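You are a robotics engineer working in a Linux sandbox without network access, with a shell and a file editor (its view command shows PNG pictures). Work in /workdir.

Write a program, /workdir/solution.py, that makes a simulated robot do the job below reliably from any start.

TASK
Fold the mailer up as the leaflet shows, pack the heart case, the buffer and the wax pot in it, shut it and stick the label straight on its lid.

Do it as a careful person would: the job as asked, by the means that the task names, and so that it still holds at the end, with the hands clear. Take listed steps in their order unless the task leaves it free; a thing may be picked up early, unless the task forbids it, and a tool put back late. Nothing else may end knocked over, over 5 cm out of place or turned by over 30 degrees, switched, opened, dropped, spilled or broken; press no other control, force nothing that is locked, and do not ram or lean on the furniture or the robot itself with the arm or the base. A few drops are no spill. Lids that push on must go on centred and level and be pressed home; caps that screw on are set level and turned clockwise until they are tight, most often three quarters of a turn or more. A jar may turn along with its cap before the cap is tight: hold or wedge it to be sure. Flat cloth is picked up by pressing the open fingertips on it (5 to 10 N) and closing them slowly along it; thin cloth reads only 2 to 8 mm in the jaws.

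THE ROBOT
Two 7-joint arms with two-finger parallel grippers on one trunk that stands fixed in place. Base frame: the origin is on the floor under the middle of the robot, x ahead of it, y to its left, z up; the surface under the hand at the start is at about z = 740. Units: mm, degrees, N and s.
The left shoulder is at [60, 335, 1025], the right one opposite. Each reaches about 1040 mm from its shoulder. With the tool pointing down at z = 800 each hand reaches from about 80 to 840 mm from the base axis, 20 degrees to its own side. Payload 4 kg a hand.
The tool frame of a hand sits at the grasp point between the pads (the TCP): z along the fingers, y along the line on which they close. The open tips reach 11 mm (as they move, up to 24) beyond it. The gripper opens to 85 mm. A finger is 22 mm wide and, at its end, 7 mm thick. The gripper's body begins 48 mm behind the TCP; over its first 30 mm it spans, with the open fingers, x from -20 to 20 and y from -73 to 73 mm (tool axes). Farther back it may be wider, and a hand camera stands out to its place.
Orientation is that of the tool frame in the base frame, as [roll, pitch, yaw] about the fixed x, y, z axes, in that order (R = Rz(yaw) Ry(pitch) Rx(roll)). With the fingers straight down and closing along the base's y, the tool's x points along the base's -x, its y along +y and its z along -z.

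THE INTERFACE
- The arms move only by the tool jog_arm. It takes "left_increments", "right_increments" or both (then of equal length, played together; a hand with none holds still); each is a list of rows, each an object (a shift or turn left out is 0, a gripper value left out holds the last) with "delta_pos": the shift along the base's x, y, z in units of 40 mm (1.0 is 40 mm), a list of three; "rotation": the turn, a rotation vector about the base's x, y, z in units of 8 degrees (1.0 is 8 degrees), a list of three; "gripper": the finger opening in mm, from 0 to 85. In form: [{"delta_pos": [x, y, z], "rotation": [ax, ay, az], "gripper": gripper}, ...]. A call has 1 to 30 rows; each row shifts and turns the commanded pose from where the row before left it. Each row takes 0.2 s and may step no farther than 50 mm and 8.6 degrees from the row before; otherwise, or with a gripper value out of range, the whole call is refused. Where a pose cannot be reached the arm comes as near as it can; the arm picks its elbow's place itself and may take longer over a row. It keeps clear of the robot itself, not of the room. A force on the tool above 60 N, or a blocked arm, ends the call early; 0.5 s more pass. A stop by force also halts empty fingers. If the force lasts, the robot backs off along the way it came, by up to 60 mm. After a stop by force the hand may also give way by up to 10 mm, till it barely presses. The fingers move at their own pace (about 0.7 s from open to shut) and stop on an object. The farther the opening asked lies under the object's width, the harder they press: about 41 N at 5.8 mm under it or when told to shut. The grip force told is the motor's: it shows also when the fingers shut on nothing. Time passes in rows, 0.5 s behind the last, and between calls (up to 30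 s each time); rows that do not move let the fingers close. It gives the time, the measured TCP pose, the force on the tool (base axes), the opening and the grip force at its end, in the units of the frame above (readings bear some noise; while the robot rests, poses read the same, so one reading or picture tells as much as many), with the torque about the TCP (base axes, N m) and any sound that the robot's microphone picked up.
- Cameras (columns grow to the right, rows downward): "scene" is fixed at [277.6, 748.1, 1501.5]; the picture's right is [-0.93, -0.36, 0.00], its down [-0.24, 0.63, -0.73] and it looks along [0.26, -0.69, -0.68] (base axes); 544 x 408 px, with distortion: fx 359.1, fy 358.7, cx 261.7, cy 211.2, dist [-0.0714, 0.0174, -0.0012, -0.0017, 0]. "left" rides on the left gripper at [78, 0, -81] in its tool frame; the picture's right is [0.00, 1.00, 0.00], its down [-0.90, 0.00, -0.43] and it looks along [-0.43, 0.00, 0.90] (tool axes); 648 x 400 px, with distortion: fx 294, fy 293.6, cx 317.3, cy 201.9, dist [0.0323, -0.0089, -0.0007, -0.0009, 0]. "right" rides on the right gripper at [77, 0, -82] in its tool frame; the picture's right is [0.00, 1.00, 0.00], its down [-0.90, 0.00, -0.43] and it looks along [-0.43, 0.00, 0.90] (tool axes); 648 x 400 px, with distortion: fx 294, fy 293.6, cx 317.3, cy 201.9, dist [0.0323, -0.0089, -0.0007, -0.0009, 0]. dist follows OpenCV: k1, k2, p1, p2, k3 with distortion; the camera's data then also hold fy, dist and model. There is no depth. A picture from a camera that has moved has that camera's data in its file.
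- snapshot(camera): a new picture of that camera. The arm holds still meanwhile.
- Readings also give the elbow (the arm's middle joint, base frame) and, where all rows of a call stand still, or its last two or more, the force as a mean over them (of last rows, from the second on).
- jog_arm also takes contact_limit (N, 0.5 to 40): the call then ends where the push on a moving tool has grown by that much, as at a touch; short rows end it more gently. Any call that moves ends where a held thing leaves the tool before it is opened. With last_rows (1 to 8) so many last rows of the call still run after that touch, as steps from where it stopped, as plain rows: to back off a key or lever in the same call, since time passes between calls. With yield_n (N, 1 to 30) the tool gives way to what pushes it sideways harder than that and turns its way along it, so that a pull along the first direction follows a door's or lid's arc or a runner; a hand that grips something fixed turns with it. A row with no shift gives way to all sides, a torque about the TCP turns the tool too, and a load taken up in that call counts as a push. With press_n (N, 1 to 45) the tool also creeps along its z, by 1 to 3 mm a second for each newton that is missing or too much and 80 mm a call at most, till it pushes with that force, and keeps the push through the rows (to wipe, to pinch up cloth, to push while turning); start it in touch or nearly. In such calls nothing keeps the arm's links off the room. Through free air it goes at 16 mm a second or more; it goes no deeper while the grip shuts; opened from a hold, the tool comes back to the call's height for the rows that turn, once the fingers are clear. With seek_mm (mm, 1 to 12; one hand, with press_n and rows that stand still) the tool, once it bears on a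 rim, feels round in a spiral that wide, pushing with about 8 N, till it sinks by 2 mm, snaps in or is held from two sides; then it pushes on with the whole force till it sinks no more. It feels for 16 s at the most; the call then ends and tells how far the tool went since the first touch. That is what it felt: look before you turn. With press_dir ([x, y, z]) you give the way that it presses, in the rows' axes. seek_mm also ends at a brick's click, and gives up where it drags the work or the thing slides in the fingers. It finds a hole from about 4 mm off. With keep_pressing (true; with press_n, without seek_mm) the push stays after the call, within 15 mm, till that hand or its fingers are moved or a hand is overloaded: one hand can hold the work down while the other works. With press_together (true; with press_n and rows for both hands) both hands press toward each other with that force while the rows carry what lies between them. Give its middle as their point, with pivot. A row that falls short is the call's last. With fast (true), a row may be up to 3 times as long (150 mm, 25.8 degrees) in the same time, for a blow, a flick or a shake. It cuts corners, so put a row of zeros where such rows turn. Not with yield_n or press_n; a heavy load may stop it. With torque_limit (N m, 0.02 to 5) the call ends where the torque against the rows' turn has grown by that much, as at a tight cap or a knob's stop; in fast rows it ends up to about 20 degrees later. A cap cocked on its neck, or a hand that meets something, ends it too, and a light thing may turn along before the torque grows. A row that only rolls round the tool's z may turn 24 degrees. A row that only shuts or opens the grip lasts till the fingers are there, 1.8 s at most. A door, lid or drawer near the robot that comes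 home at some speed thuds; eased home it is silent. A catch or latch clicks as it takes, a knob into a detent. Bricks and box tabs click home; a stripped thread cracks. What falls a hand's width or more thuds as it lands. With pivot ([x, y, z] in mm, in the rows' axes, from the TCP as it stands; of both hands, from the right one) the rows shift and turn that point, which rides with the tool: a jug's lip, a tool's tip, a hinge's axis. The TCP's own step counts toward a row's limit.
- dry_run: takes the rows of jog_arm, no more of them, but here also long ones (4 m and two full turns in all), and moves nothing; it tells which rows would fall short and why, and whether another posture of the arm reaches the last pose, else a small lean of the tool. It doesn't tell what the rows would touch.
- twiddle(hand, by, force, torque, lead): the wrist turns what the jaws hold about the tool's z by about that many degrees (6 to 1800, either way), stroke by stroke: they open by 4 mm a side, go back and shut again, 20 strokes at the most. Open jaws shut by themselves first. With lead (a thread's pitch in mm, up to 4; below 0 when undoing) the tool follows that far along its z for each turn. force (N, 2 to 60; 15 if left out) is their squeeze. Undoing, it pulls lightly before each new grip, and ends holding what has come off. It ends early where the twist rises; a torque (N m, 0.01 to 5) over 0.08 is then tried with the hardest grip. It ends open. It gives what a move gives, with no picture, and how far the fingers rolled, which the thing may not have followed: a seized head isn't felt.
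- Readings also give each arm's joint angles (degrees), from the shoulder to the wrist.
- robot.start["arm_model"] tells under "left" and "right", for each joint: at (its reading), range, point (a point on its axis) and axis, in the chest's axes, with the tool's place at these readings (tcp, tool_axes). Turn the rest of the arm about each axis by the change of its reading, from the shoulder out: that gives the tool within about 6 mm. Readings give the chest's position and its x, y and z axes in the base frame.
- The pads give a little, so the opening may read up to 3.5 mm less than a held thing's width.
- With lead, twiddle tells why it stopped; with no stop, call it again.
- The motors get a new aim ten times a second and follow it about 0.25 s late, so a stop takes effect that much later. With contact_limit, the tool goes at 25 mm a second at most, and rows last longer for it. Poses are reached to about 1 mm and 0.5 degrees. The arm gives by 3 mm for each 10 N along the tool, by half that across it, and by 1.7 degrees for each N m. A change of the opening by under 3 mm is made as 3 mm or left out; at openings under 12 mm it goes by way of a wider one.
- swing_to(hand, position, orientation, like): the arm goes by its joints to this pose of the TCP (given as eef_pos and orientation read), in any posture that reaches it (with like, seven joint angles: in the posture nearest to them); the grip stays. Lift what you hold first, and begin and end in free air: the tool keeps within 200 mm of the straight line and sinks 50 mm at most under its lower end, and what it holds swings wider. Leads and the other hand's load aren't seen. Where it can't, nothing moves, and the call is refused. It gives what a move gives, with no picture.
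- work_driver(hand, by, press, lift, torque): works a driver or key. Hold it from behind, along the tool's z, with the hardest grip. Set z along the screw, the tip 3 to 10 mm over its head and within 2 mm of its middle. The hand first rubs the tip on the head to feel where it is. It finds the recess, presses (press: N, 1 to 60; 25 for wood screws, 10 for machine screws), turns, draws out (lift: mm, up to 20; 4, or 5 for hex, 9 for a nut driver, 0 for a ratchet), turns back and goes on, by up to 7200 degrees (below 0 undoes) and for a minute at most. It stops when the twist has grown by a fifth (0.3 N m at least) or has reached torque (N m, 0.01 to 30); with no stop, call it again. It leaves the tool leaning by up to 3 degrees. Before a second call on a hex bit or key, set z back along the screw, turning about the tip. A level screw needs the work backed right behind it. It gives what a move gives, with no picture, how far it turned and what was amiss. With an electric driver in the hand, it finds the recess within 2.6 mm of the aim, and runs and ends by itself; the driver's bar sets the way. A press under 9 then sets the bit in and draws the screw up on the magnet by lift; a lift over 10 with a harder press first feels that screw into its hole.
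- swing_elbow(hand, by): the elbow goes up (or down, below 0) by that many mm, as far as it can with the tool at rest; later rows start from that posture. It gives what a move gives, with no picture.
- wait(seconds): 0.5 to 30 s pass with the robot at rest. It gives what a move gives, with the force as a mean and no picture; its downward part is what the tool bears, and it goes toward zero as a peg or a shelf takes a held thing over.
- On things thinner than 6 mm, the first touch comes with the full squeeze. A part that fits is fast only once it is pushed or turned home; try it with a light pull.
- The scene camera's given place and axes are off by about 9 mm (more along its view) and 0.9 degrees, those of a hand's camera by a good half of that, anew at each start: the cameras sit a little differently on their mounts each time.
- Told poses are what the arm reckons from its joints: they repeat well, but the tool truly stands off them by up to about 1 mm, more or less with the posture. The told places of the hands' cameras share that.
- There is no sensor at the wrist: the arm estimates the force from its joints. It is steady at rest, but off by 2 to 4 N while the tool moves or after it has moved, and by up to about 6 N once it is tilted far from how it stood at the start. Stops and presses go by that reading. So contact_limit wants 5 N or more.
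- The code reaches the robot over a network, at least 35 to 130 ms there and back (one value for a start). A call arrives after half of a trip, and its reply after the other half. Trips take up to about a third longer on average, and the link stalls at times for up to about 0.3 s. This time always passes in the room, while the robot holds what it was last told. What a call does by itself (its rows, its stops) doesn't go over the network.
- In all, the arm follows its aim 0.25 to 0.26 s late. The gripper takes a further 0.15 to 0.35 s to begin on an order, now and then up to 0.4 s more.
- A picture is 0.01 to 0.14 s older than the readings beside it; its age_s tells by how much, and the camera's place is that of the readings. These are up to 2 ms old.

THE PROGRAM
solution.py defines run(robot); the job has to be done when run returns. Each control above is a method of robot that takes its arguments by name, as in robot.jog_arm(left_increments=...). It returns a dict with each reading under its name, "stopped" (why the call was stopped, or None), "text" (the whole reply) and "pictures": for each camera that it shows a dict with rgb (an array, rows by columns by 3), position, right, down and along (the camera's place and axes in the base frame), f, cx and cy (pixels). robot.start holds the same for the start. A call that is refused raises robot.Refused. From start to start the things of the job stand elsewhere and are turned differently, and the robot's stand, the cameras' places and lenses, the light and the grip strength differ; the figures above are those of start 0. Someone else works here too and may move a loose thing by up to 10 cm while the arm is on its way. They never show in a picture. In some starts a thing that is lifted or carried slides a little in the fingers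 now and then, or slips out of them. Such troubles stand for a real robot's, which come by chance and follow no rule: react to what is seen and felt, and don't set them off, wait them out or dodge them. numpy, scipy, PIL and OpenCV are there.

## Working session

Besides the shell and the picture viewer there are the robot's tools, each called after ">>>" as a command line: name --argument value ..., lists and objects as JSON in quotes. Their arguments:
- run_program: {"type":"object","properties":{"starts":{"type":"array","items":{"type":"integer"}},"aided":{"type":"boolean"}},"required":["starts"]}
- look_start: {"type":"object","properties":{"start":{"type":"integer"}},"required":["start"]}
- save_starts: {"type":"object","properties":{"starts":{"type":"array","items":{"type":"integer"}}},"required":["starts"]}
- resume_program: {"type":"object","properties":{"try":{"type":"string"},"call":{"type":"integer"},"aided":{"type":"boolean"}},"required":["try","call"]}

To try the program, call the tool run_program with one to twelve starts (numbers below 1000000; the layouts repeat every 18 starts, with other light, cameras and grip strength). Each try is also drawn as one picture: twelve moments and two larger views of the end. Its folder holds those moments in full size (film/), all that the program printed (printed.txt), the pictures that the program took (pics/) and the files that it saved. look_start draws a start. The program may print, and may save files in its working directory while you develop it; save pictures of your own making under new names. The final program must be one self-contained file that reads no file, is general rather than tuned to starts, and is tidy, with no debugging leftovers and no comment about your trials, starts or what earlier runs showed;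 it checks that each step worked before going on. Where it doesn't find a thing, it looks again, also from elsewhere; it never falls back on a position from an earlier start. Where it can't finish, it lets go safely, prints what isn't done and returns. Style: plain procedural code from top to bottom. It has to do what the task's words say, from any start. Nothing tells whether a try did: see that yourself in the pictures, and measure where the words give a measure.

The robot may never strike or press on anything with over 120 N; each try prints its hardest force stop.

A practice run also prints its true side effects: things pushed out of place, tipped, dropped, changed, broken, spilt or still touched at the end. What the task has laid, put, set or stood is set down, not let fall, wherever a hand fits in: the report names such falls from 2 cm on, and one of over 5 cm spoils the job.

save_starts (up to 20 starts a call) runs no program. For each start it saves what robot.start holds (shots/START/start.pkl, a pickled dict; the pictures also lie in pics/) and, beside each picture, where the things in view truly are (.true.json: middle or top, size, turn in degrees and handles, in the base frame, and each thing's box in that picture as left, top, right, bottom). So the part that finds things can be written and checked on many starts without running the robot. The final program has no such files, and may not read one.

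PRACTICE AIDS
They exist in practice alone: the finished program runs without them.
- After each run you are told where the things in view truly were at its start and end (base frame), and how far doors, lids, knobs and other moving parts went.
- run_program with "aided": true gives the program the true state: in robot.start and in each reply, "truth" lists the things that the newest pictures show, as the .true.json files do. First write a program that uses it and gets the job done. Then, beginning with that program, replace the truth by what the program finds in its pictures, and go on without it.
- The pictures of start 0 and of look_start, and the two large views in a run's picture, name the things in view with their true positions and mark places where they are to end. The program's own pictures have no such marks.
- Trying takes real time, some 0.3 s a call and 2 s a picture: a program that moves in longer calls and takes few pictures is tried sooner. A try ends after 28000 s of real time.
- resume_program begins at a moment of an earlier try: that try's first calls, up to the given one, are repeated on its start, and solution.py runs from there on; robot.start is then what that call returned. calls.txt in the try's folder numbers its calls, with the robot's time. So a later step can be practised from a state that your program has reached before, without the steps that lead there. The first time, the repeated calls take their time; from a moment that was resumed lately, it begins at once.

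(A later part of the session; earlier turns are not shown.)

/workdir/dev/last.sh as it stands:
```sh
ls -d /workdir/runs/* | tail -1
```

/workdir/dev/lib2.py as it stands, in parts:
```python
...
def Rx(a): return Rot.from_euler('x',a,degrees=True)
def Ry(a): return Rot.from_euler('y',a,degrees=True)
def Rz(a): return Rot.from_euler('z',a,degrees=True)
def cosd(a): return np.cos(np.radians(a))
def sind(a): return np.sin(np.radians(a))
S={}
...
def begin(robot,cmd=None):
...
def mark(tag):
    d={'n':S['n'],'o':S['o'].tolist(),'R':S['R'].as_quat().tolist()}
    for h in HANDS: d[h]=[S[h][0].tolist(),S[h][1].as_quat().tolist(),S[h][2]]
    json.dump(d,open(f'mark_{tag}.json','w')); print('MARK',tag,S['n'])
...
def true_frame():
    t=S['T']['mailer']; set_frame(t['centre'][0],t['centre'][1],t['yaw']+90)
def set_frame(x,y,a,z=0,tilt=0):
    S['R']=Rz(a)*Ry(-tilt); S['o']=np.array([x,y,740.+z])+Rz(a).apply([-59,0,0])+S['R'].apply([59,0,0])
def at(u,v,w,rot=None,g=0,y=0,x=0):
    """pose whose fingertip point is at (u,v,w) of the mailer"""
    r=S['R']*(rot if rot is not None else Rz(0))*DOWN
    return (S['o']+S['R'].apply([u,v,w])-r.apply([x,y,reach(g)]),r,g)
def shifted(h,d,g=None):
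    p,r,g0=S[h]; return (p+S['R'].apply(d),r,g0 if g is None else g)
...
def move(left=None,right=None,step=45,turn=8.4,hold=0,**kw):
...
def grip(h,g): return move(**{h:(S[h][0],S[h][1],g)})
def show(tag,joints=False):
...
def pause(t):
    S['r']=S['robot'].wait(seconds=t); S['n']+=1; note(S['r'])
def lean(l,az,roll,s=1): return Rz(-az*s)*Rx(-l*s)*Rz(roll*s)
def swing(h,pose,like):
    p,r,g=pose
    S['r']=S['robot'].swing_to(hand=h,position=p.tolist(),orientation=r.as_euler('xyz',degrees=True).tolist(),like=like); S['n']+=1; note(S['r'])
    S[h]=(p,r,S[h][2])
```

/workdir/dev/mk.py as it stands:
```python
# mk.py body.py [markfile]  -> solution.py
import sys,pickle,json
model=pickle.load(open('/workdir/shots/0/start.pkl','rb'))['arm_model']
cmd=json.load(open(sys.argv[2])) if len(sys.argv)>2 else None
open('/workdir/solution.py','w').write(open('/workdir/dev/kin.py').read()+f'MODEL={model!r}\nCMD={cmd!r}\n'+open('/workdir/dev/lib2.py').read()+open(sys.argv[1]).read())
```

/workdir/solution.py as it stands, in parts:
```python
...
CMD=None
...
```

>>> run_program --starts '[0]' --aided true

```text
start 0: the program ran to its end; ended at 35 s after 14 calls; force stops 0; side effects: pk box front is still touched; picture: runs/016_start0/film.png
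truly, at the start (base frame, mm): mailer middle [517.0, -25.0, 741.0], turned -106.0 degrees; heart case middle [440.0, 416.0, 748.0], turned 170.0 degrees; mailer inside top [520.0, -26.0, 743.0], turned -106.0 degrees; buffer middle [646.0, 325.0, 748.0], turned 115.0 degrees; wax pot middle [730.0, 192.0, 748.0], turned 25.0 degrees; label middle [691.0, -386.0, 815.0], turned -65.0 degrees; mailer right outer wall middle [478.0, -155.0, 741.0], turned to -0.0 degrees (shut 90.0, open 0.0); mailer right wall top middle [467.0, -194.0, 741.0], turned to 0.0 degrees (shut 90.0, open 0.0); mailer right back ear middle [573.0, -168.0, 741.0], turned to 0.0 degrees (shut 90.0, open 0.0); mailer right inner wall middle [455.0, -233.0, 741.0], turned to 0.0 degrees (shut 90.0, open 0.0); mailer right front ear middle [391.0, -114.0, 741.0], turned to -0.0 degrees (shut 90.0, open 0.0); mailer back wall middle [609.0, -52.0, 741.0], turned to -0.0 degrees (shut 90.0, open 0.0); mailer right lid wing middle [667.0, -189.0, 741.0], turned to 0.0 degrees (shut 90.0, open 0.0); mailer left front ear middle [460.0, 119.0, 741.0], turned to -0.0 degrees (shut 90.0, open 0.0); mailer front wall middle [424.0, 2.0, 741.0], turned to -0.0 degrees (shut 90.0, open 0.0); mailer lid middle [700.0, -79.0, 741.0], turned to -0.0 degrees (shut 90.0, open 0.0)
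truly, at the end (base frame, mm): mailer middle [512.0, -21.0, 753.0], turned -98.0 degrees; heart case middle [440.0, 416.0, 748.0], turned 170.0 degrees; mailer inside top [516.0, -21.0, 755.0], turned -98.0 degrees; buffer middle [646.0, 325.0, 748.0], turned 115.0 degrees; wax pot middle [730.0, 192.0, 748.0], turned 25.0 degrees; label middle [691.0, -386.0, 815.0], turned -65.0 degrees; mailer front wall middle [418.0, -8.0, 743.0], turned to 12.4 degrees (shut 90.0, open 0.0); mailer left back ear middle [621.0, 87.0, 771.0], turned to 0.0 degrees (shut 90.0, open 0.0); mailer left inner wall middle [541.0, 194.0, 753.0], turned to -0.0 degrees (shut 90.0, open 0.0); mailer left front ear middle [435.0, 112.0, 743.0], turned to 0.0 degrees (shut 90.0, open 0.0); mailer right front ear middle [402.0, -128.0, 743.0], turned to 0.0 degrees (shut 90.0, open 0.0); mailer left lid wing middle [714.0, 68.0, 788.0], turned to 0.0 degrees (shut 90.0, open 0.0); mailer left wall top middle [536.0, 155.0, 753.0], turned to 0.3 degrees (shut 90.0, open 0.0); mailer left outer wall middle [530.0, 114.0, 753.0], turned to 0.0 degrees (shut 90.0, open 0.0); mailer right outer wall middle [493.0, -155.0, 753.0], turned to 0.0 degrees (shut 90.0, open 0.0); mailer right wall top middle [488.0, -196.0, 753.0], turned to 0.1 degrees (shut 90.0, open 0.0)
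truly, parts that move: mailer right outer wall turns from 90 (shut) to 0 (open) degrees: -0 at the start, -0 to 0.6 on the way, 0 at the end; mailer right wall top turns from 90 (shut) to 0 (open) degrees: 0 at the start, 0 to 0.4 on the way, 0.1 at the end; mailer right back ear turns from 90 (shut) to 0 (open) degrees: 0 at the start, 0 to 0 on the way, 0 at the end; mailer right inner wall turns from 90 (shut) to 0 (open) degrees: 0 at the start, 0 to 0 on the way, -0 at the end; mailer right front ear turns from 90 (shut) to 0 (open) degrees: -0 at the start, -0 to -0 on the way, 0 at the end; mailer back wall turns from 90 (shut) to 0 (open) degrees: -0 at the start, -0 to -0 on the way, 0 at the end; mailer right lid wing turns from 90 (shut) to 0 (open) degrees: 0 at the start, 0 to 0 on the way, 0 at the end; mailer left front ear turns from 90 (shut) to 0 (open) degrees: -0 at the start, -0 to -0 on the way, 0 at the end
9.7,213.5] g85.1 F[0,1,-2] R[40.0,-140.5,291.2] g85.1 F[-1,1,1] gap 146/200
      [15, 36, -15, 72, 9, 73, -13][300, 272, 1366] [-7, 31, -45, 75, 22, 83, 143][269, -363, 1388]
      [517, -25, 741] -16.0 0 
#3 t12 press: L[0.3,145.3,2.8] g0.0 F[-2,2,8] R[-0.3,-145.5,2.7] g0.0 F[-2,-3,13] gap 163/189
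      [517, -25, 741] -16.0 0 
#4 t14 slid: L[4.2,144.6,2.8] g0.0 F[4,-1,5] R[-0.8,-145.1,2.7] g0.0 F[-5,-2,12] gap 162/188
      [509, -21, 741] -9.0 0 
#7 t19 down: L[41.2,40.4,6.0] g0.0 F[3,7,26] R[-151.1,-1.1,0.5] g50.4 F[0,1,2] gap 122/229
      [-15, 69, -44, 86, -8, 35, 11][437, 439, 1178] [30, 46, -27, 105, 33, 37, 89][323, -186, 1320]
      [508, -21, 741] -9.0 0 
#9 t22 yaw: L[41.6,40.4,6.0] g0.0 F[3,7,25] R[-144.6,-3.7,5.6] g50.8 F[-11,-2,3] gap 126/243
      [509, -21, 741] -8.0 0 fw=7
#10 t26 lift: L[43.0,40.0,5.9] g0.0 F[5,6,25] R[-38.4,-0.3,52.3] g50.4 F[-2,2,2] gap 45/184
      [511, -22, 741] -7.0 0 fw=120
#11 t28 free: L[43.0,40.0,5.9] g0.0 F[4,6,25] R[-100.0,-1.7,77.3] g50.4 F[-1,1,2] gap 94/201
      [511, -22, 741] -7.0 0 fw=59
MARK front 11
#13 t33 tipped: L[109.0,229.3,89.5] g0.0 F[1,1,-3] R[-131.8,-1.5,5.1] g50.4 F[-2,1,2] gap 274/330
      [-24, 87, -66, 35, 10, 93, 85][440, 509, 1050] [25, 47, -32, 103, 37, 40, 93][340, -204, 1313]
      [511, -21, 756] -8.0 14 fw=15
#14 t35 FELL SHORT left: L[108.3,208.2,55.7] g0.0 F[0,2,-3] ROT8 R[-131.8,-1.5,4.9] g50.4 F[-1,1,2] gap 264/282
      [-10, 98, -68, 3, 11, 115, 107][470, 408, 973] [25, 47, -32, 103, 37, 40, 93][340, -204, 1313]
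      [512, -21, 753] -8.0 11 fw=12
time_s: 35.1
left_eef_pos: [657.1, 187.4, 805.4]
left_orientation: [167.1, -65.5, -101.6]
left_wrist_force: [0.6, 1.7, -3.3]
left_wrist_torque: [-0.44, 0.09, -0.19]
left_opening: 0.0
left_finger_force: 24.7
left_joint angles: [-9.5, 97.9, -68.5, 2.9, 10.6, 115.0, 107.4]
left_elbow: [470.0, 407.9, 973.1]
left hand out of reach, approached as far as the arm can: row 4 (row 4: joint 4, 6 at its end (1 is at the shoulder); short by 14.0 mm and 6.0 degrees)
right_eef_pos: [377.6, -1.9, 765.9]
right_orientation: [-180.0, -0.1, 170.9]
right_wrist_force: [-1.2, 0.9, 2.5]
right_wrist_torque: [-0.1, -0.16, 0.12]
right_opening: 50.4
right_finger_force: 0.1
right_joint angles: [25.4, 47.2, -31.7, 103.3, 36.6, 40.2, 93.3]
right_elbow: [339.9, -203.8, 1312.9]
left joints allow a turn about the tool's z of: [60.0, -280.0]
chest position: [0.0, -0.0, 1024.6]
chest axes: [[1.0, 0.0, 0.0], [0.0, 1.0, 0.0], [0.0, 0.0, 1.0]]
real 70.78863501548767
```

```bash
cd /workdir; head -22 $(sh dev/last.sh)/printed.txt | cut -c1-200
```

```text
#1 t9 swung: L[0.0,149.7,213.5] g85.1 F[0,1,-2] R[40.0,-140.5,291.2] g85.1 F[-1,1,1] gap 146/200
      [15, 36, -15, 72, 9, 73, -13][300, 272, 1366] [-7, 31, -45, 75, 22, 83, 143][269, -363, 1388]
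      [517, -25, 741] -16.0 0 
#3 t12 press: L[0.3,145.3,2.8] g0.0 F[-2,2,8] R[-0.3,-145.5,2.7] g0.0 F[-2,-3,13] gap 163/189
      [517, -25, 741] -16.0 0 
#4 t14 slid: L[4.2,144.6,2.8] g0.0 F[4,-1,5] R[-0.8,-145.1,2.7] g0.0 F[-5,-2,12] gap 162/188
      [509, -21, 741] -9.0 0 
#7 t19 down: L[41.2,40.4,6.0] g0.0 F[3,7,26] R[-151.1,-1.1,0.5] g50.4 F[0,1,2] gap 122/229
      [-15, 69, -44, 86, -8, 35, 11][437, 439, 1178] [30, 46, -27, 105, 33, 37, 89][323, -186, 1320]
      [508, -21, 741] -9.0 0 
#9 t22 yaw: L[41.6,40.4,6.0] g0.0 F[3,7,25] R[-144.6,-3.7,5.6] g50.8 F[-11,-2,3] gap 126/243
      [509, -21, 741] -8.0 0 fw=7
#10 t26 lift: L[43.0,40.0,5.9] g0.0 F[5,6,25] R[-38.4,-0.3,52.3] g50.4 F[-2,2,2] gap 45/184
      [511, -22, 741] -7.0 0 fw=120
#11 t28 free: L[43.0,40.0,5.9] g0.0 F[4,6,25] R[-100.0,-1.7,77.3] g50.4 F[-1,1,2] gap 94/201
      [511, -22, 741] -7.0 0 fw=59
MARK front 11
#13 t33 tipped: L[109.0,229.3,89.5] g0.0 F[1,1,-3] R[-131.8,-1.5,5.1] g50.4 F[-2,1,2] gap 274/330
      [-24, 87, -66, 35, 10, 93, 85][440, 509, 1050] [25, 47, -32, 103, 37, 40, 93][340, -204, 1313]
      [511, -21, 756] -8.0 14 fw=15
#14 t35 FELL SHORT left: L[108.3,208.2,55.7] g0.0 F[0,2,-3] ROT8 R[-131.8,-1.5,4.9] g50.4 F[-1,1,2] gap 264/282
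      [-10, 98, -68, 3, 11, 115, 107][470, 408, 973] [25, 47, -32, 103, 37, 40, 93][340, -204, 1313]
```

```bash
cd /workdir; cat > dev/s2.py <<'E'
def front_wall():
    G=50; Y=G/2+3.5; V=0
    LR=lean(45,0,180)
    swing('left',at(45,120,200,lean(30,0,180)),[0,45,-15,90,10,50,-30])
    move(left=[at(45,45,110,LR),at(45,42,16,LR)],right=[at(-155,V,100,g=G),at(-155,V,12,g=G)])
    move(left=at(35,43,-12,LR),right=at(-152,V,0,Rz(-5),g=G),step=9); show('down',1)
    move(right=[at(-135,V+Y,0,Rz(-5),g=G,y=Y)],step=4)
    move(right=[at(-140,V-Y,0,Rz(-5)*Rx(10),g=G,y=-Y),at(-134,V-Y,0.3,Rz(5)*Rx(10),g=G,y=-Y)],turn=3); show('yaw')
    move(right=[at(u,V-Y,w,Rz(5)*Rx(10),g=G,y=-Y) for u,w in [(-131,14),(-120,30)]]+[at(u,V,w,g=G) for u,w in [(-100,48),(-70,58),(-48,56),(-30,47),(-17,33)]],step=14,hold=8); show('lift')
    move(right=[at(u,V,w,g=G) for u,w in [(-48,56),(-90,65)]],step=30); show('free')
GRIP=(-59,-25,40,Rz(-90))
def drag(x,y,a):
    move(left=[shifted('left',[0,10,40]),at(60,230,150,lean(50,0,110))],right=[at(-85,-10,105,g=50),at(-64,-25,105,Rz(-90),g=50)])
    move(right=at(-64,-25,42,Rz(-90),g=50),step=30)
    move(right=at(*GRIP),hold=2); show('grip',1)
    set_frame(x,y,a,z=2); p2=at(*GRIP); set_frame(x,y,a)
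    move(right=[p2,at(*GRIP)],step=20,turn=5); show('dragged',1)
    grip('right',40)
    move(right=[at(-62,-25,100,Rz(-90),g=40),at(-72,0,95,g=50)]); show('off',1)
def backpush(th,d=56,v=72,off=12):
    return at(59+d*cosd(th)+off*sind(th),v,1.35+d*sind(th)-off*cosd(th),lean(np.interp(th,[45,100],[68,55]),np.interp(th,[45,90],[8,20]),np.clip(120-th,55,90)))
def seesaw():
    G=50
    rim=lambda f:at(-59-73*cosd(f),0,3.5+73*sind(f),g=G)
    U=lean(68,5,90)
    move(left=at(100,180,38,U),right=at(-74,0,82,g=G))
    move(right=[rim(f) for f in(78,60,45,30,15,0)],step=20); show('tipped',1)
    move(left=[at(100,72,40,U)],step=40); show('under',1)
    HR=Ry(-28)
    move(right=[rim(f) for f in(15,30,45)]+[at(-100,-10,85,g=40)],step=25); show('released')
    move(right=[at(-45,-50,85,HR,g=40),at(-24,-50,28,HR,g=40)]); show('over')
    move(right=at(-24,-50,-8,HR,g=40),left=backpush(45),step=10); show('pressed',1)
def back_wall():
    for th in(75,100,125,148):
        move(left=[backpush(th-12),backpush(th)],step=15); show(f'back{th}')
    pause(6); show('held',1)
    move(left=[backpush(th) for th in(120,100,75)],step=25); show('free')
def run(robot):
    begin(robot,CMD); true_frame()
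    try:
        front_wall(); mark('front'); true_frame()
        drag(490,-20,0); true_frame(); mark('dragged')
        seesaw(); mark('under')
        back_wall(); mark('back')
    except Halt: pass
    print('real',time.time()-S['t0'])
E
python3 dev/mk.py dev/s2.py
```

```text
(no output)
```

>>> run_program --starts '[0]' --aided true

```text
start 0: the program ran to its end; ended at 62 s after 25 calls; force stops 0; side effects: pk box is still touched; picture: runs/017_start0/film.png
truly, at the start (base frame, mm): mailer middle [517.0, -25.0, 741.0], turned -106.0 degrees; heart case middle [440.0, 416.0, 748.0], turned 170.0 degrees; mailer inside top [520.0, -26.0, 743.0], turned -106.0 degrees; buffer middle [646.0, 325.0, 748.0], turned 115.0 degrees; wax pot middle [730.0, 192.0, 748.0], turned 25.0 degrees; label middle [691.0, -386.0, 815.0], turned -65.0 degrees; mailer right outer wall middle [478.0, -155.0, 741.0], turned to -0.0 degrees (shut 90.0, open 0.0); mailer right wall top middle [467.0, -194.0, 741.0], turned to 0.0 degrees (shut 90.0, open 0.0); mailer right back ear middle [573.0, -168.0, 741.0], turned to 0.0 degrees (shut 90.0, open 0.0); mailer right inner wall middle [455.0, -233.0, 741.0], turned to 0.0 degrees (shut 90.0, open 0.0); mailer right front ear middle [391.0, -114.0, 741.0], turned to -0.0 degrees (shut 90.0, open 0.0); mailer back wall middle [609.0, -52.0, 741.0], turned to -0.0 degrees (shut 90.0, open 0.0); mailer right lid wing middle [667.0, -189.0, 741.0], turned to 0.0 degrees (shut 90.0, open 0.0); mailer left front ear middle [460.0, 119.0, 741.0], turned to -0.0 degrees (shut 90.0, open 0.0); mailer front wall middle [424.0, 2.0, 741.0], turned to -0.0 degrees (shut 90.0, open 0.0); mailer lid middle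 [700.0, -79.0, 741.0], turned to -0.0 degrees (shut 90.0, open 0.0)
truly, at the end (base frame, mm): mailer middle [489.0, -39.0, 741.0], turned -97.0 degrees; heart case middle [440.0, 416.0, 748.0], turned 170.0 degrees; mailer inside top [493.0, -39.0, 743.0], turned -97.0 degrees; buffer middle [646.0, 325.0, 748.0], turned 115.0 degrees; wax pot middle [730.0, 192.0, 748.0], turned 25.0 degrees; label middle [691.0, -386.0, 815.0], turned -65.0 degrees; mailer left back ear middle [599.0, 69.0, 742.0], turned to 0.1 degrees (shut 90.0, open 0.0); mailer front wall middle [398.0, -27.0, 758.0], turned to 26.7 degrees (shut 90.0, open 0.0); mailer left outer wall middle [507.0, 96.0, 742.0], turned to 0.0 degrees (shut 90.0, open 0.0); mailer right front ear middle [383.0, -148.0, 758.0], turned to -0.3 degrees (shut 90.0, open 0.0); mailer right outer wall middle [472.0, -174.0, 742.0], turned to 0.1 degrees (shut 90.0, open 0.0); mailer left wall top middle [512.0, 137.0, 742.0], turned to 0.0 degrees (shut 90.0, open 0.0); mailer left lid wing middle [694.0, 51.0, 742.0], turned to 0.1 degrees (shut 90.0, open 0.0); mailer back wall middle [585.0, -51.0, 741.0], turned to -0.0 degrees (shut 90.0, open 0.0); mailer left inner wall middle [517.0, 177.0, 742.0], turned to 0.0 degrees (shut 90.0, open 0.0); mailer right wall top middle [467.0, -214.0, 742.0], turned to -0.0 degrees (shut 90.0, open 0.0)
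truly, parts that move: mailer right outer wall turns from 90 (shut) to 0 (open) degrees: -0 at the start, -0 to 0.2 on the way, 0.1 at the end; mailer right wall top turns from 90 (shut) to 0 (open) degrees: 0 at the start, -0.2 to 0 on the way, -0 at the end; mailer right back ear turns from 90 (shut) to 0 (open) degrees: 0 at the start, 0 to 0.2 on the way, 0.2 at the end; mailer right inner wall turns from 90 (shut) to 0 (open) degrees: 0 at the start, 0 to 0 on the way, 0 at the end; mailer right front ear turns from 90 (shut) to 0 (open) degrees: -0 at the start, -15.7 to -0 on the way, -0.3 at the end; mailer back wall turns from 90 (shut) to 0 (open) degrees: -0 at the start, -1.1 to -0 on the way, -0 at the end; mailer right lid wing turns from 90 (shut) to 0 (open) degrees: 0 at the start, 0 to 0 on the way, 0 at the end; mailer left front ear turns from 90 (shut) to 0 (open) degrees: -0 at the start, -15.7 to -0 on the way, -0.3 at the end
, 44, 28][313, -205, 1337]
      [520, -25, 742] -14.0 0 fw=90 lfe=-2 rfe=-2
#11 t31 dragged: L[144.4,201.8,150.2] g0.0 F[1,2,-4] R[-59.2,-25.2,40.5] g2.9 F[0,0,1] gap 224/299
      [-29, 73, -63, 55, 9, 80, 75][404, 534, 1155] [26, 40, -18, 101, 17, 42, 37][306, -217, 1347]
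      [489, -19, 742] 0.0 0 fw=90 lfe=-2 rfe=-2
#13 t35 off: L[144.2,201.8,150.3] g0.0 F[1,2,-3] R[-71.8,0.6,95.0] g49.9 F[-1,1,1] gap 238/304
      [-30, 73, -63, 55, 9, 80, 75][404, 534, 1156] [15, 42, -42, 96, 33, 55, 111][330, -266, 1341]
      [489, -19, 742] 0.0 0 fw=76 lfe=-2 rfe=-2
MARK dragged 13
#15 t39 tipped: L[99.5,180.1,38.8] g0.0 F[3,3,-4] R[-132.4,-0.1,3.9] g49.9 F[-1,1,4] gap 243/325
      [-43, 93, -69, 74, 11, 59, 102][362, 623, 1010] [23, 46, -34, 109, 41, 38, 96][339, -217, 1319]
      [490, -19, 759] 0.0 17 fw=17
#16 t41 under: L[99.6,73.5,40.3] g0.0 F[4,2,-5] R[-132.6,0.1,4.6] g49.9 F[-1,2,3] gap 183/262
      [-34, 93, -70, 78, 10, 46, 98][404, 572, 1010] [23, 46, -35, 109, 41, 38, 96][339, -217, 1319]
      [489, -39, 742] -7.0 1 bw=-1 fw=2
#17 t43 released: L[99.5,73.4,40.4] g0.0 F[4,2,-4] R[-101.0,-10.1,86.0] g40.0 F[0,0,3] gap 179/298
      [489, -39, 742] -7.0 0 fw=27
#18 t45 over: L[99.6,73.4,40.3] g0.0 F[4,2,-5] R[-23.8,-49.7,27.9] g40.0 F[-1,-1,1] gap 146/314
      [489, -39, 742] -7.0 0 fw=27
#19 t48 pressed: L[106.6,73.0,33.8] g0.0 F[2,2,-3] R[-23.5,-49.8,7.4] g39.6 F[-5,-2,35] gap 151/308
      [-32, 96, -73, 72, 15, 53, 111][412, 558, 989] [44, 41, -4, 124, 104, 24, 32][264, -141, 1341]
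      [489, -39, 741] -7.0 0 fw=27
MARK under 19
#20 t49 back75: L[85.2,73.0,52.9] g0.0 F[3,2,-4] R[-23.4,-49.6,7.3] g41.6 F[-4,-2,33] gap 131/272
      [489, -39, 741] -7.0 0 fw=27
#21 t50 back100: L[61.1,72.7,59.1] g0.0 F[2,1,-5] R[-23.4,-49.6,7.3] g41.6 F[-4,-2,33] gap 112/245
      [489, -39, 741] -7.0 0 fw=27
#22 t52 back125: L[36.4,71.6,54.0] g0.0 F[2,0,-4] R[-23.4,-49.5,7.3] g41.6 F[-4,-2,34] gap 93/230
      [489, -39, 741] -7.0 0 fw=27
#23 t54 back148: L[17.8,73.1,41.5] g0.0 F[2,0,-4] R[-23.4,-49.5,7.3] g41.6 F[-4,-2,34] gap 82/224
      [489, -39, 741] -7.0 0 fw=27
#24 t60 held: L[18.1,73.3,41.8] g0.0 F[2,1,-4] R[-23.1,-49.5,7.3] g41.6 F[-4,-2,33] gap 82/224
      [-30, 87, -73, 84, 27, 55, 120][417, 552, 1054] [44, 41, -4, 124, 104, 24, 32][264, -141, 1341]
      [489, -39, 741] -7.0 0 fw=27
#25 t62 free: L[85.3,72.1,53.3] g0.0 F[1,2,-6] R[-23.2,-49.5,7.3] g41.6 F[-5,-2,34] gap 130/271
      [489, -39, 741] -7.0 0 fw=27
MARK back 25
real 136.18877696990967
```

```bash
cd /workdir; sed -n 6,26p $(sh dev/last.sh)/printed.txt | cut -c1-200
```

```text
#6 t22 lift: L[43.9,43.0,6.1] g0.0 F[7,2,22] R[-21.7,2.8,36.5] g50.4 F[-9,2,10] gap 29/186
      [521, -27, 741] -14.0 0 fw=142 lfe=-16 rfe=-16
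#7 t23 free: L[43.9,43.0,6.1] g0.0 F[7,2,23] R[-90.1,0.5,65.7] g50.4 F[-1,1,1] gap 85/200
      [521, -27, 741] -14.0 0 fw=76 lfe=-2 rfe=-2
MARK front 7
#10 t30 grip: L[59.5,230.2,150.3] g0.0 F[0,2,-4] R[-59.3,-24.4,40.5] g2.9 F[0,0,1] gap 183/274
      [-29, 73, -63, 55, 9, 80, 75][404, 534, 1155] [28, 42, -14, 95, 13, 44, 28][313, -205, 1337]
      [520, -25, 742] -14.0 0 fw=90 lfe=-2 rfe=-2
#11 t31 dragged: L[144.4,201.8,150.2] g0.0 F[1,2,-4] R[-59.2,-25.2,40.5] g2.9 F[0,0,1] gap 224/299
      [-29, 73, -63, 55, 9, 80, 75][404, 534, 1155] [26, 40, -18, 101, 17, 42, 37][306, -217, 1347]
      [489, -19, 742] 0.0 0 fw=90 lfe=-2 rfe=-2
#13 t35 off: L[144.2,201.8,150.3] g0.0 F[1,2,-3] R[-71.8,0.6,95.0] g49.9 F[-1,1,1] gap 238/304
      [-30, 73, -63, 55, 9, 80, 75][404, 534, 1156] [15, 42, -42, 96, 33, 55, 111][330, -266, 1341]
      [489, -19, 742] 0.0 0 fw=76 lfe=-2 rfe=-2
MARK dragged 13
#15 t39 tipped: L[99.5,180.1,38.8] g0.0 F[3,3,-4] R[-132.4,-0.1,3.9] g49.9 F[-1,1,4] gap 243/325
      [-43, 93, -69, 74, 11, 59, 102][362, 623, 1010] [23, 46, -34, 109, 41, 38, 96][339, -217, 1319]
      [490, -19, 759] 0.0 17 fw=17
#16 t41 under: L[99.6,73.5,40.3] g0.0 F[4,2,-5] R[-132.6,0.1,4.6] g49.9 F[-1,2,3] gap 183/262
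      [-34, 93, -70, 78, 10, 46, 98][404, 572, 1010] [23, 46, -35, 109, 41, 38, 96][339, -217, 1319]
      [489, -39, 742] -7.0 1 bw=-1 fw=2
```

```bash
cd /workdir; ls; ls dev runs; cat dev/mk.py; cat dev/lib2.py
```

```text
dev
pics
runs
shots
solution.py
start0
dev:
cam.py
e1.py
e2.py
g1.py
g2.py
geo.py
kin.py
last.sh
layouts.py
leaf.py
lib0.py
lib1.py
lib2.py
mk.py
mont.py
s1.py
s2.py

runs:
002_start0
003_start0
004_start0
005_start0
006_start0
007_start0
008_start0
009_start0
010_start0
011_start0
012_start0
013_start0
013_start11
013_start2
013_start5
014_start0
015_start0
016_start0
017_start0
# mk.py body.py [markfile]  -> solution.py
import sys,pickle,json
model=pickle.load(open('/workdir/shots/0/start.pkl','rb'))['arm_model']
cmd=json.load(open(sys.argv[2])) if len(sys.argv)>2 else None
open('/workdir/solution.py','w').write(open('/workdir/dev/kin.py').read()+f'MODEL={model!r}\nCMD={cmd!r}\n'+open('/workdir/dev/lib2.py').read()+open(sys.argv[1]).read())
import numpy as np, cv2, json, time
from scipy.spatial.transform import Rotation as Rot
HANDS=('left','right')
DOWN=Rot.from_matrix(np.diag([-1.,1,-1]))
def Rx(a): return Rot.from_euler('x',a,degrees=True)
def Ry(a): return Rot.from_euler('y',a,degrees=True)
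def Rz(a): return Rot.from_euler('z',a,degrees=True)
def cosd(a): return np.cos(np.radians(a))
def sind(a): return np.sin(np.radians(a))
S={}
def reach(g): return np.sqrt(57**2-(g/2-6)**2)-32.7
def measured(h):
    return np.array(S['r'][h+'_eef_pos'],float), Rot.from_euler('xyz', S['r'][h+'_orientation'], degrees=True)
def begin(robot,cmd=None):
    S['robot']=robot; S['r']=robot.start; S['T']={}; S['t0']=time.time(); S['n']=0
    for h in HANDS:
        p,r=measured(h); g=S['r'][h+'_opening']
        S[h]=(p,r,min(85,max(0,round(g))))
    note(robot.start)
    S['model']=robot.start.get('arm_model',MODEL)
    if cmd:
        S['n']=cmd['n']; S['o']=np.array(cmd['o']); S['R']=Rot.from_quat(cmd['R'])
        for h in HANDS: S[h]=(np.array(cmd[h][0]),Rot.from_quat(cmd[h][1]),cmd[h][2])
def mark(tag):
    d={'n':S['n'],'o':S['o'].tolist(),'R':S['R'].as_quat().tolist()}
    for h in HANDS: d[h]=[S[h][0].tolist(),S[h][1].as_quat().tolist(),S[h][2]]
    json.dump(d,open(f'mark_{tag}.json','w')); print('MARK',tag,S['n'])
def note(r):
    for t in r.get('truth',[]) or []: S['T'][t['name']]=t
    S['seen']=[t['name'] for t in r.get('truth',[]) or []]
def true_frame():
    t=S['T']['mailer']; set_frame(t['centre'][0],t['centre'][1],t['yaw']+90)
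def set_frame(x,y,a,z=0,tilt=0):
    S['R']=Rz(a)*Ry(-tilt); S['o']=np.array([x,y,740.+z])+Rz(a).apply([-59,0,0])+S['R'].apply([59,0,0])
def at(u,v,w,rot=None,g=0,y=0,x=0):
    """pose whose fingertip point is at (u,v,w) of the mailer"""
    r=S['R']*(rot if rot is not None else Rz(0))*DOWN
    return (S['o']+S['R'].apply([u,v,w])-r.apply([x,y,reach(g)]),r,g)
def shifted(h,d,g=None):
    p,r,g0=S[h]; return (p+S['R'].apply(d),r,g0 if g is None else g)
def backed(h,d,g=None):
    p,r,g0=S[h]; return (p-r.apply([0,0,d]),r,g0 if g is None else g)
def tip(h):
    p,r=measured(h); g=S['r'][h+'_opening']
    return S['R'].inv().apply(p+r.apply([0,0,reach(g)])-S['o'])
def move(left=None,right=None,step=45,turn=8.4,hold=0,**kw):
    paths={h:([w] if isinstance(w,tuple) else list(w)) for h,w in zip(HANDS,(left,right)) if w is not None}
    n=max(map(len,paths.values()))
    rows={h:[] for h in paths}
    for k in range(n):
        seg={}
        for h,w in paths.items():
            p1,r1,g1=w[min(k,len(w)-1)]; p0,r0,g0=S[h]
            seg[h]=(p1-p0,(r1*r0.inv()).as_rotvec(degrees=True),g1); S[h]=(p1,r1,g1)
        m=int(max(1,*[np.ceil(max(np.linalg.norm(d)/step,np.linalg.norm(a)/turn)-1e-6) for d,a,g in seg.values()]))
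        for h,(d,a,g) in seg.items():
            rows[h]+=[{'delta_pos':(d/m/40).tolist(),'rotation':(a/m/8).tolist(),'gripper':float(g)}]*m
    for h in rows: rows[h]+=[{'gripper':float(S[h][2])}]*hold
    total=len(next(iter(rows.values())))
    for i in range(0,total,30):
        r=S['r']=S['robot'].jog_arm(**{h+'_increments':rows[h][i:i+30] for h in rows},**kw); S['n']+=1
        note(r)
        if r['stopped']:
            print('STOP',r['stopped'][:150])
            for h in rows: S[h]=(*measured(h),S[h][2])
            if 'contact_limit' not in kw: show('stopped'); raise Halt()
            break
        for h in rows:
            if i+30>=total and (np.linalg.norm(measured(h)[0]-S[h][0])>28 or np.degrees((measured(h)[1]*S[h][1].inv()).magnitude())>6):
                show('FELL SHORT '+h,1); print(r['text']); raise Halt()
    return r
class Halt(Exception): pass
def grip(h,g): return move(**{h:(S[h][0],S[h][1],g)})
def show(tag,joints=False):
    r=S['r']
    s=f"#{S['n']} t{r['time_s']:.0f} {tag}:"
    for h in HANDS:
        s+=f" {h[0].upper()}{np.round(tip(h),1).tolist()} g{r[h+'_opening']:.1f} F{np.round(S['R'].inv().apply(r[h+'_wrist_force'])).astype(int).tolist()}"
        e=np.degrees((measured(h)[1]*S[h][1].inv()).magnitude())
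        if e>2: s+=f' ROT{e:.0f}'
    print(s.replace(', ',','),'gap %.0f/%.0f'%clearance(S['model'],r))
    if joints: print('     ',*[str(np.round(r[h+'_joint angles']).astype(int).tolist())+str(np.round(r[h+'_elbow']).astype(int).tolist()) for h in HANDS])
    extra=[l for l in r['text'].split('\n') if not l.startswith(('left','right','chest','time_s','stopped','stops so'))]
    if extra: print('   ',' | '.join(extra)[:300])
    angles()
def angles():
    short=lambda n:''.join(w[0] for w in n.split()[1:]) if n not in('mailer lid',) else 'lid'
    if 'mailer' not in S['T']: return
    m=S['T']['mailer']
    print('     ',np.array(m['centre']).astype(int).tolist(),m['yaw']+90,m.get('tilt'),' '.join(f"{short(n)}={S['T'][n]['now']:.0f}" for n in sorted(S['seen']) if abs(S['T'][n].get('now',0))>1))
def snap(c):
    r=S['robot'].snapshot(camera=c); S['n']+=1; note(r); return r['pictures'][c]

def pause(t):
    S['r']=S['robot'].wait(seconds=t); S['n']+=1; note(S['r'])
def lean(l,az,roll,s=1): return Rz(-az*s)*Rx(-l*s)*Rz(roll*s)
def swing(h,pose,like):
    p,r,g=pose
    S['r']=S['robot'].swing_to(hand=h,position=p.tolist(),orientation=r.as_euler('xyz',degrees=True).tolist(),like=like); S['n']+=1; note(S['r'])
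    S[h]=(p,r,S[h][2])
```

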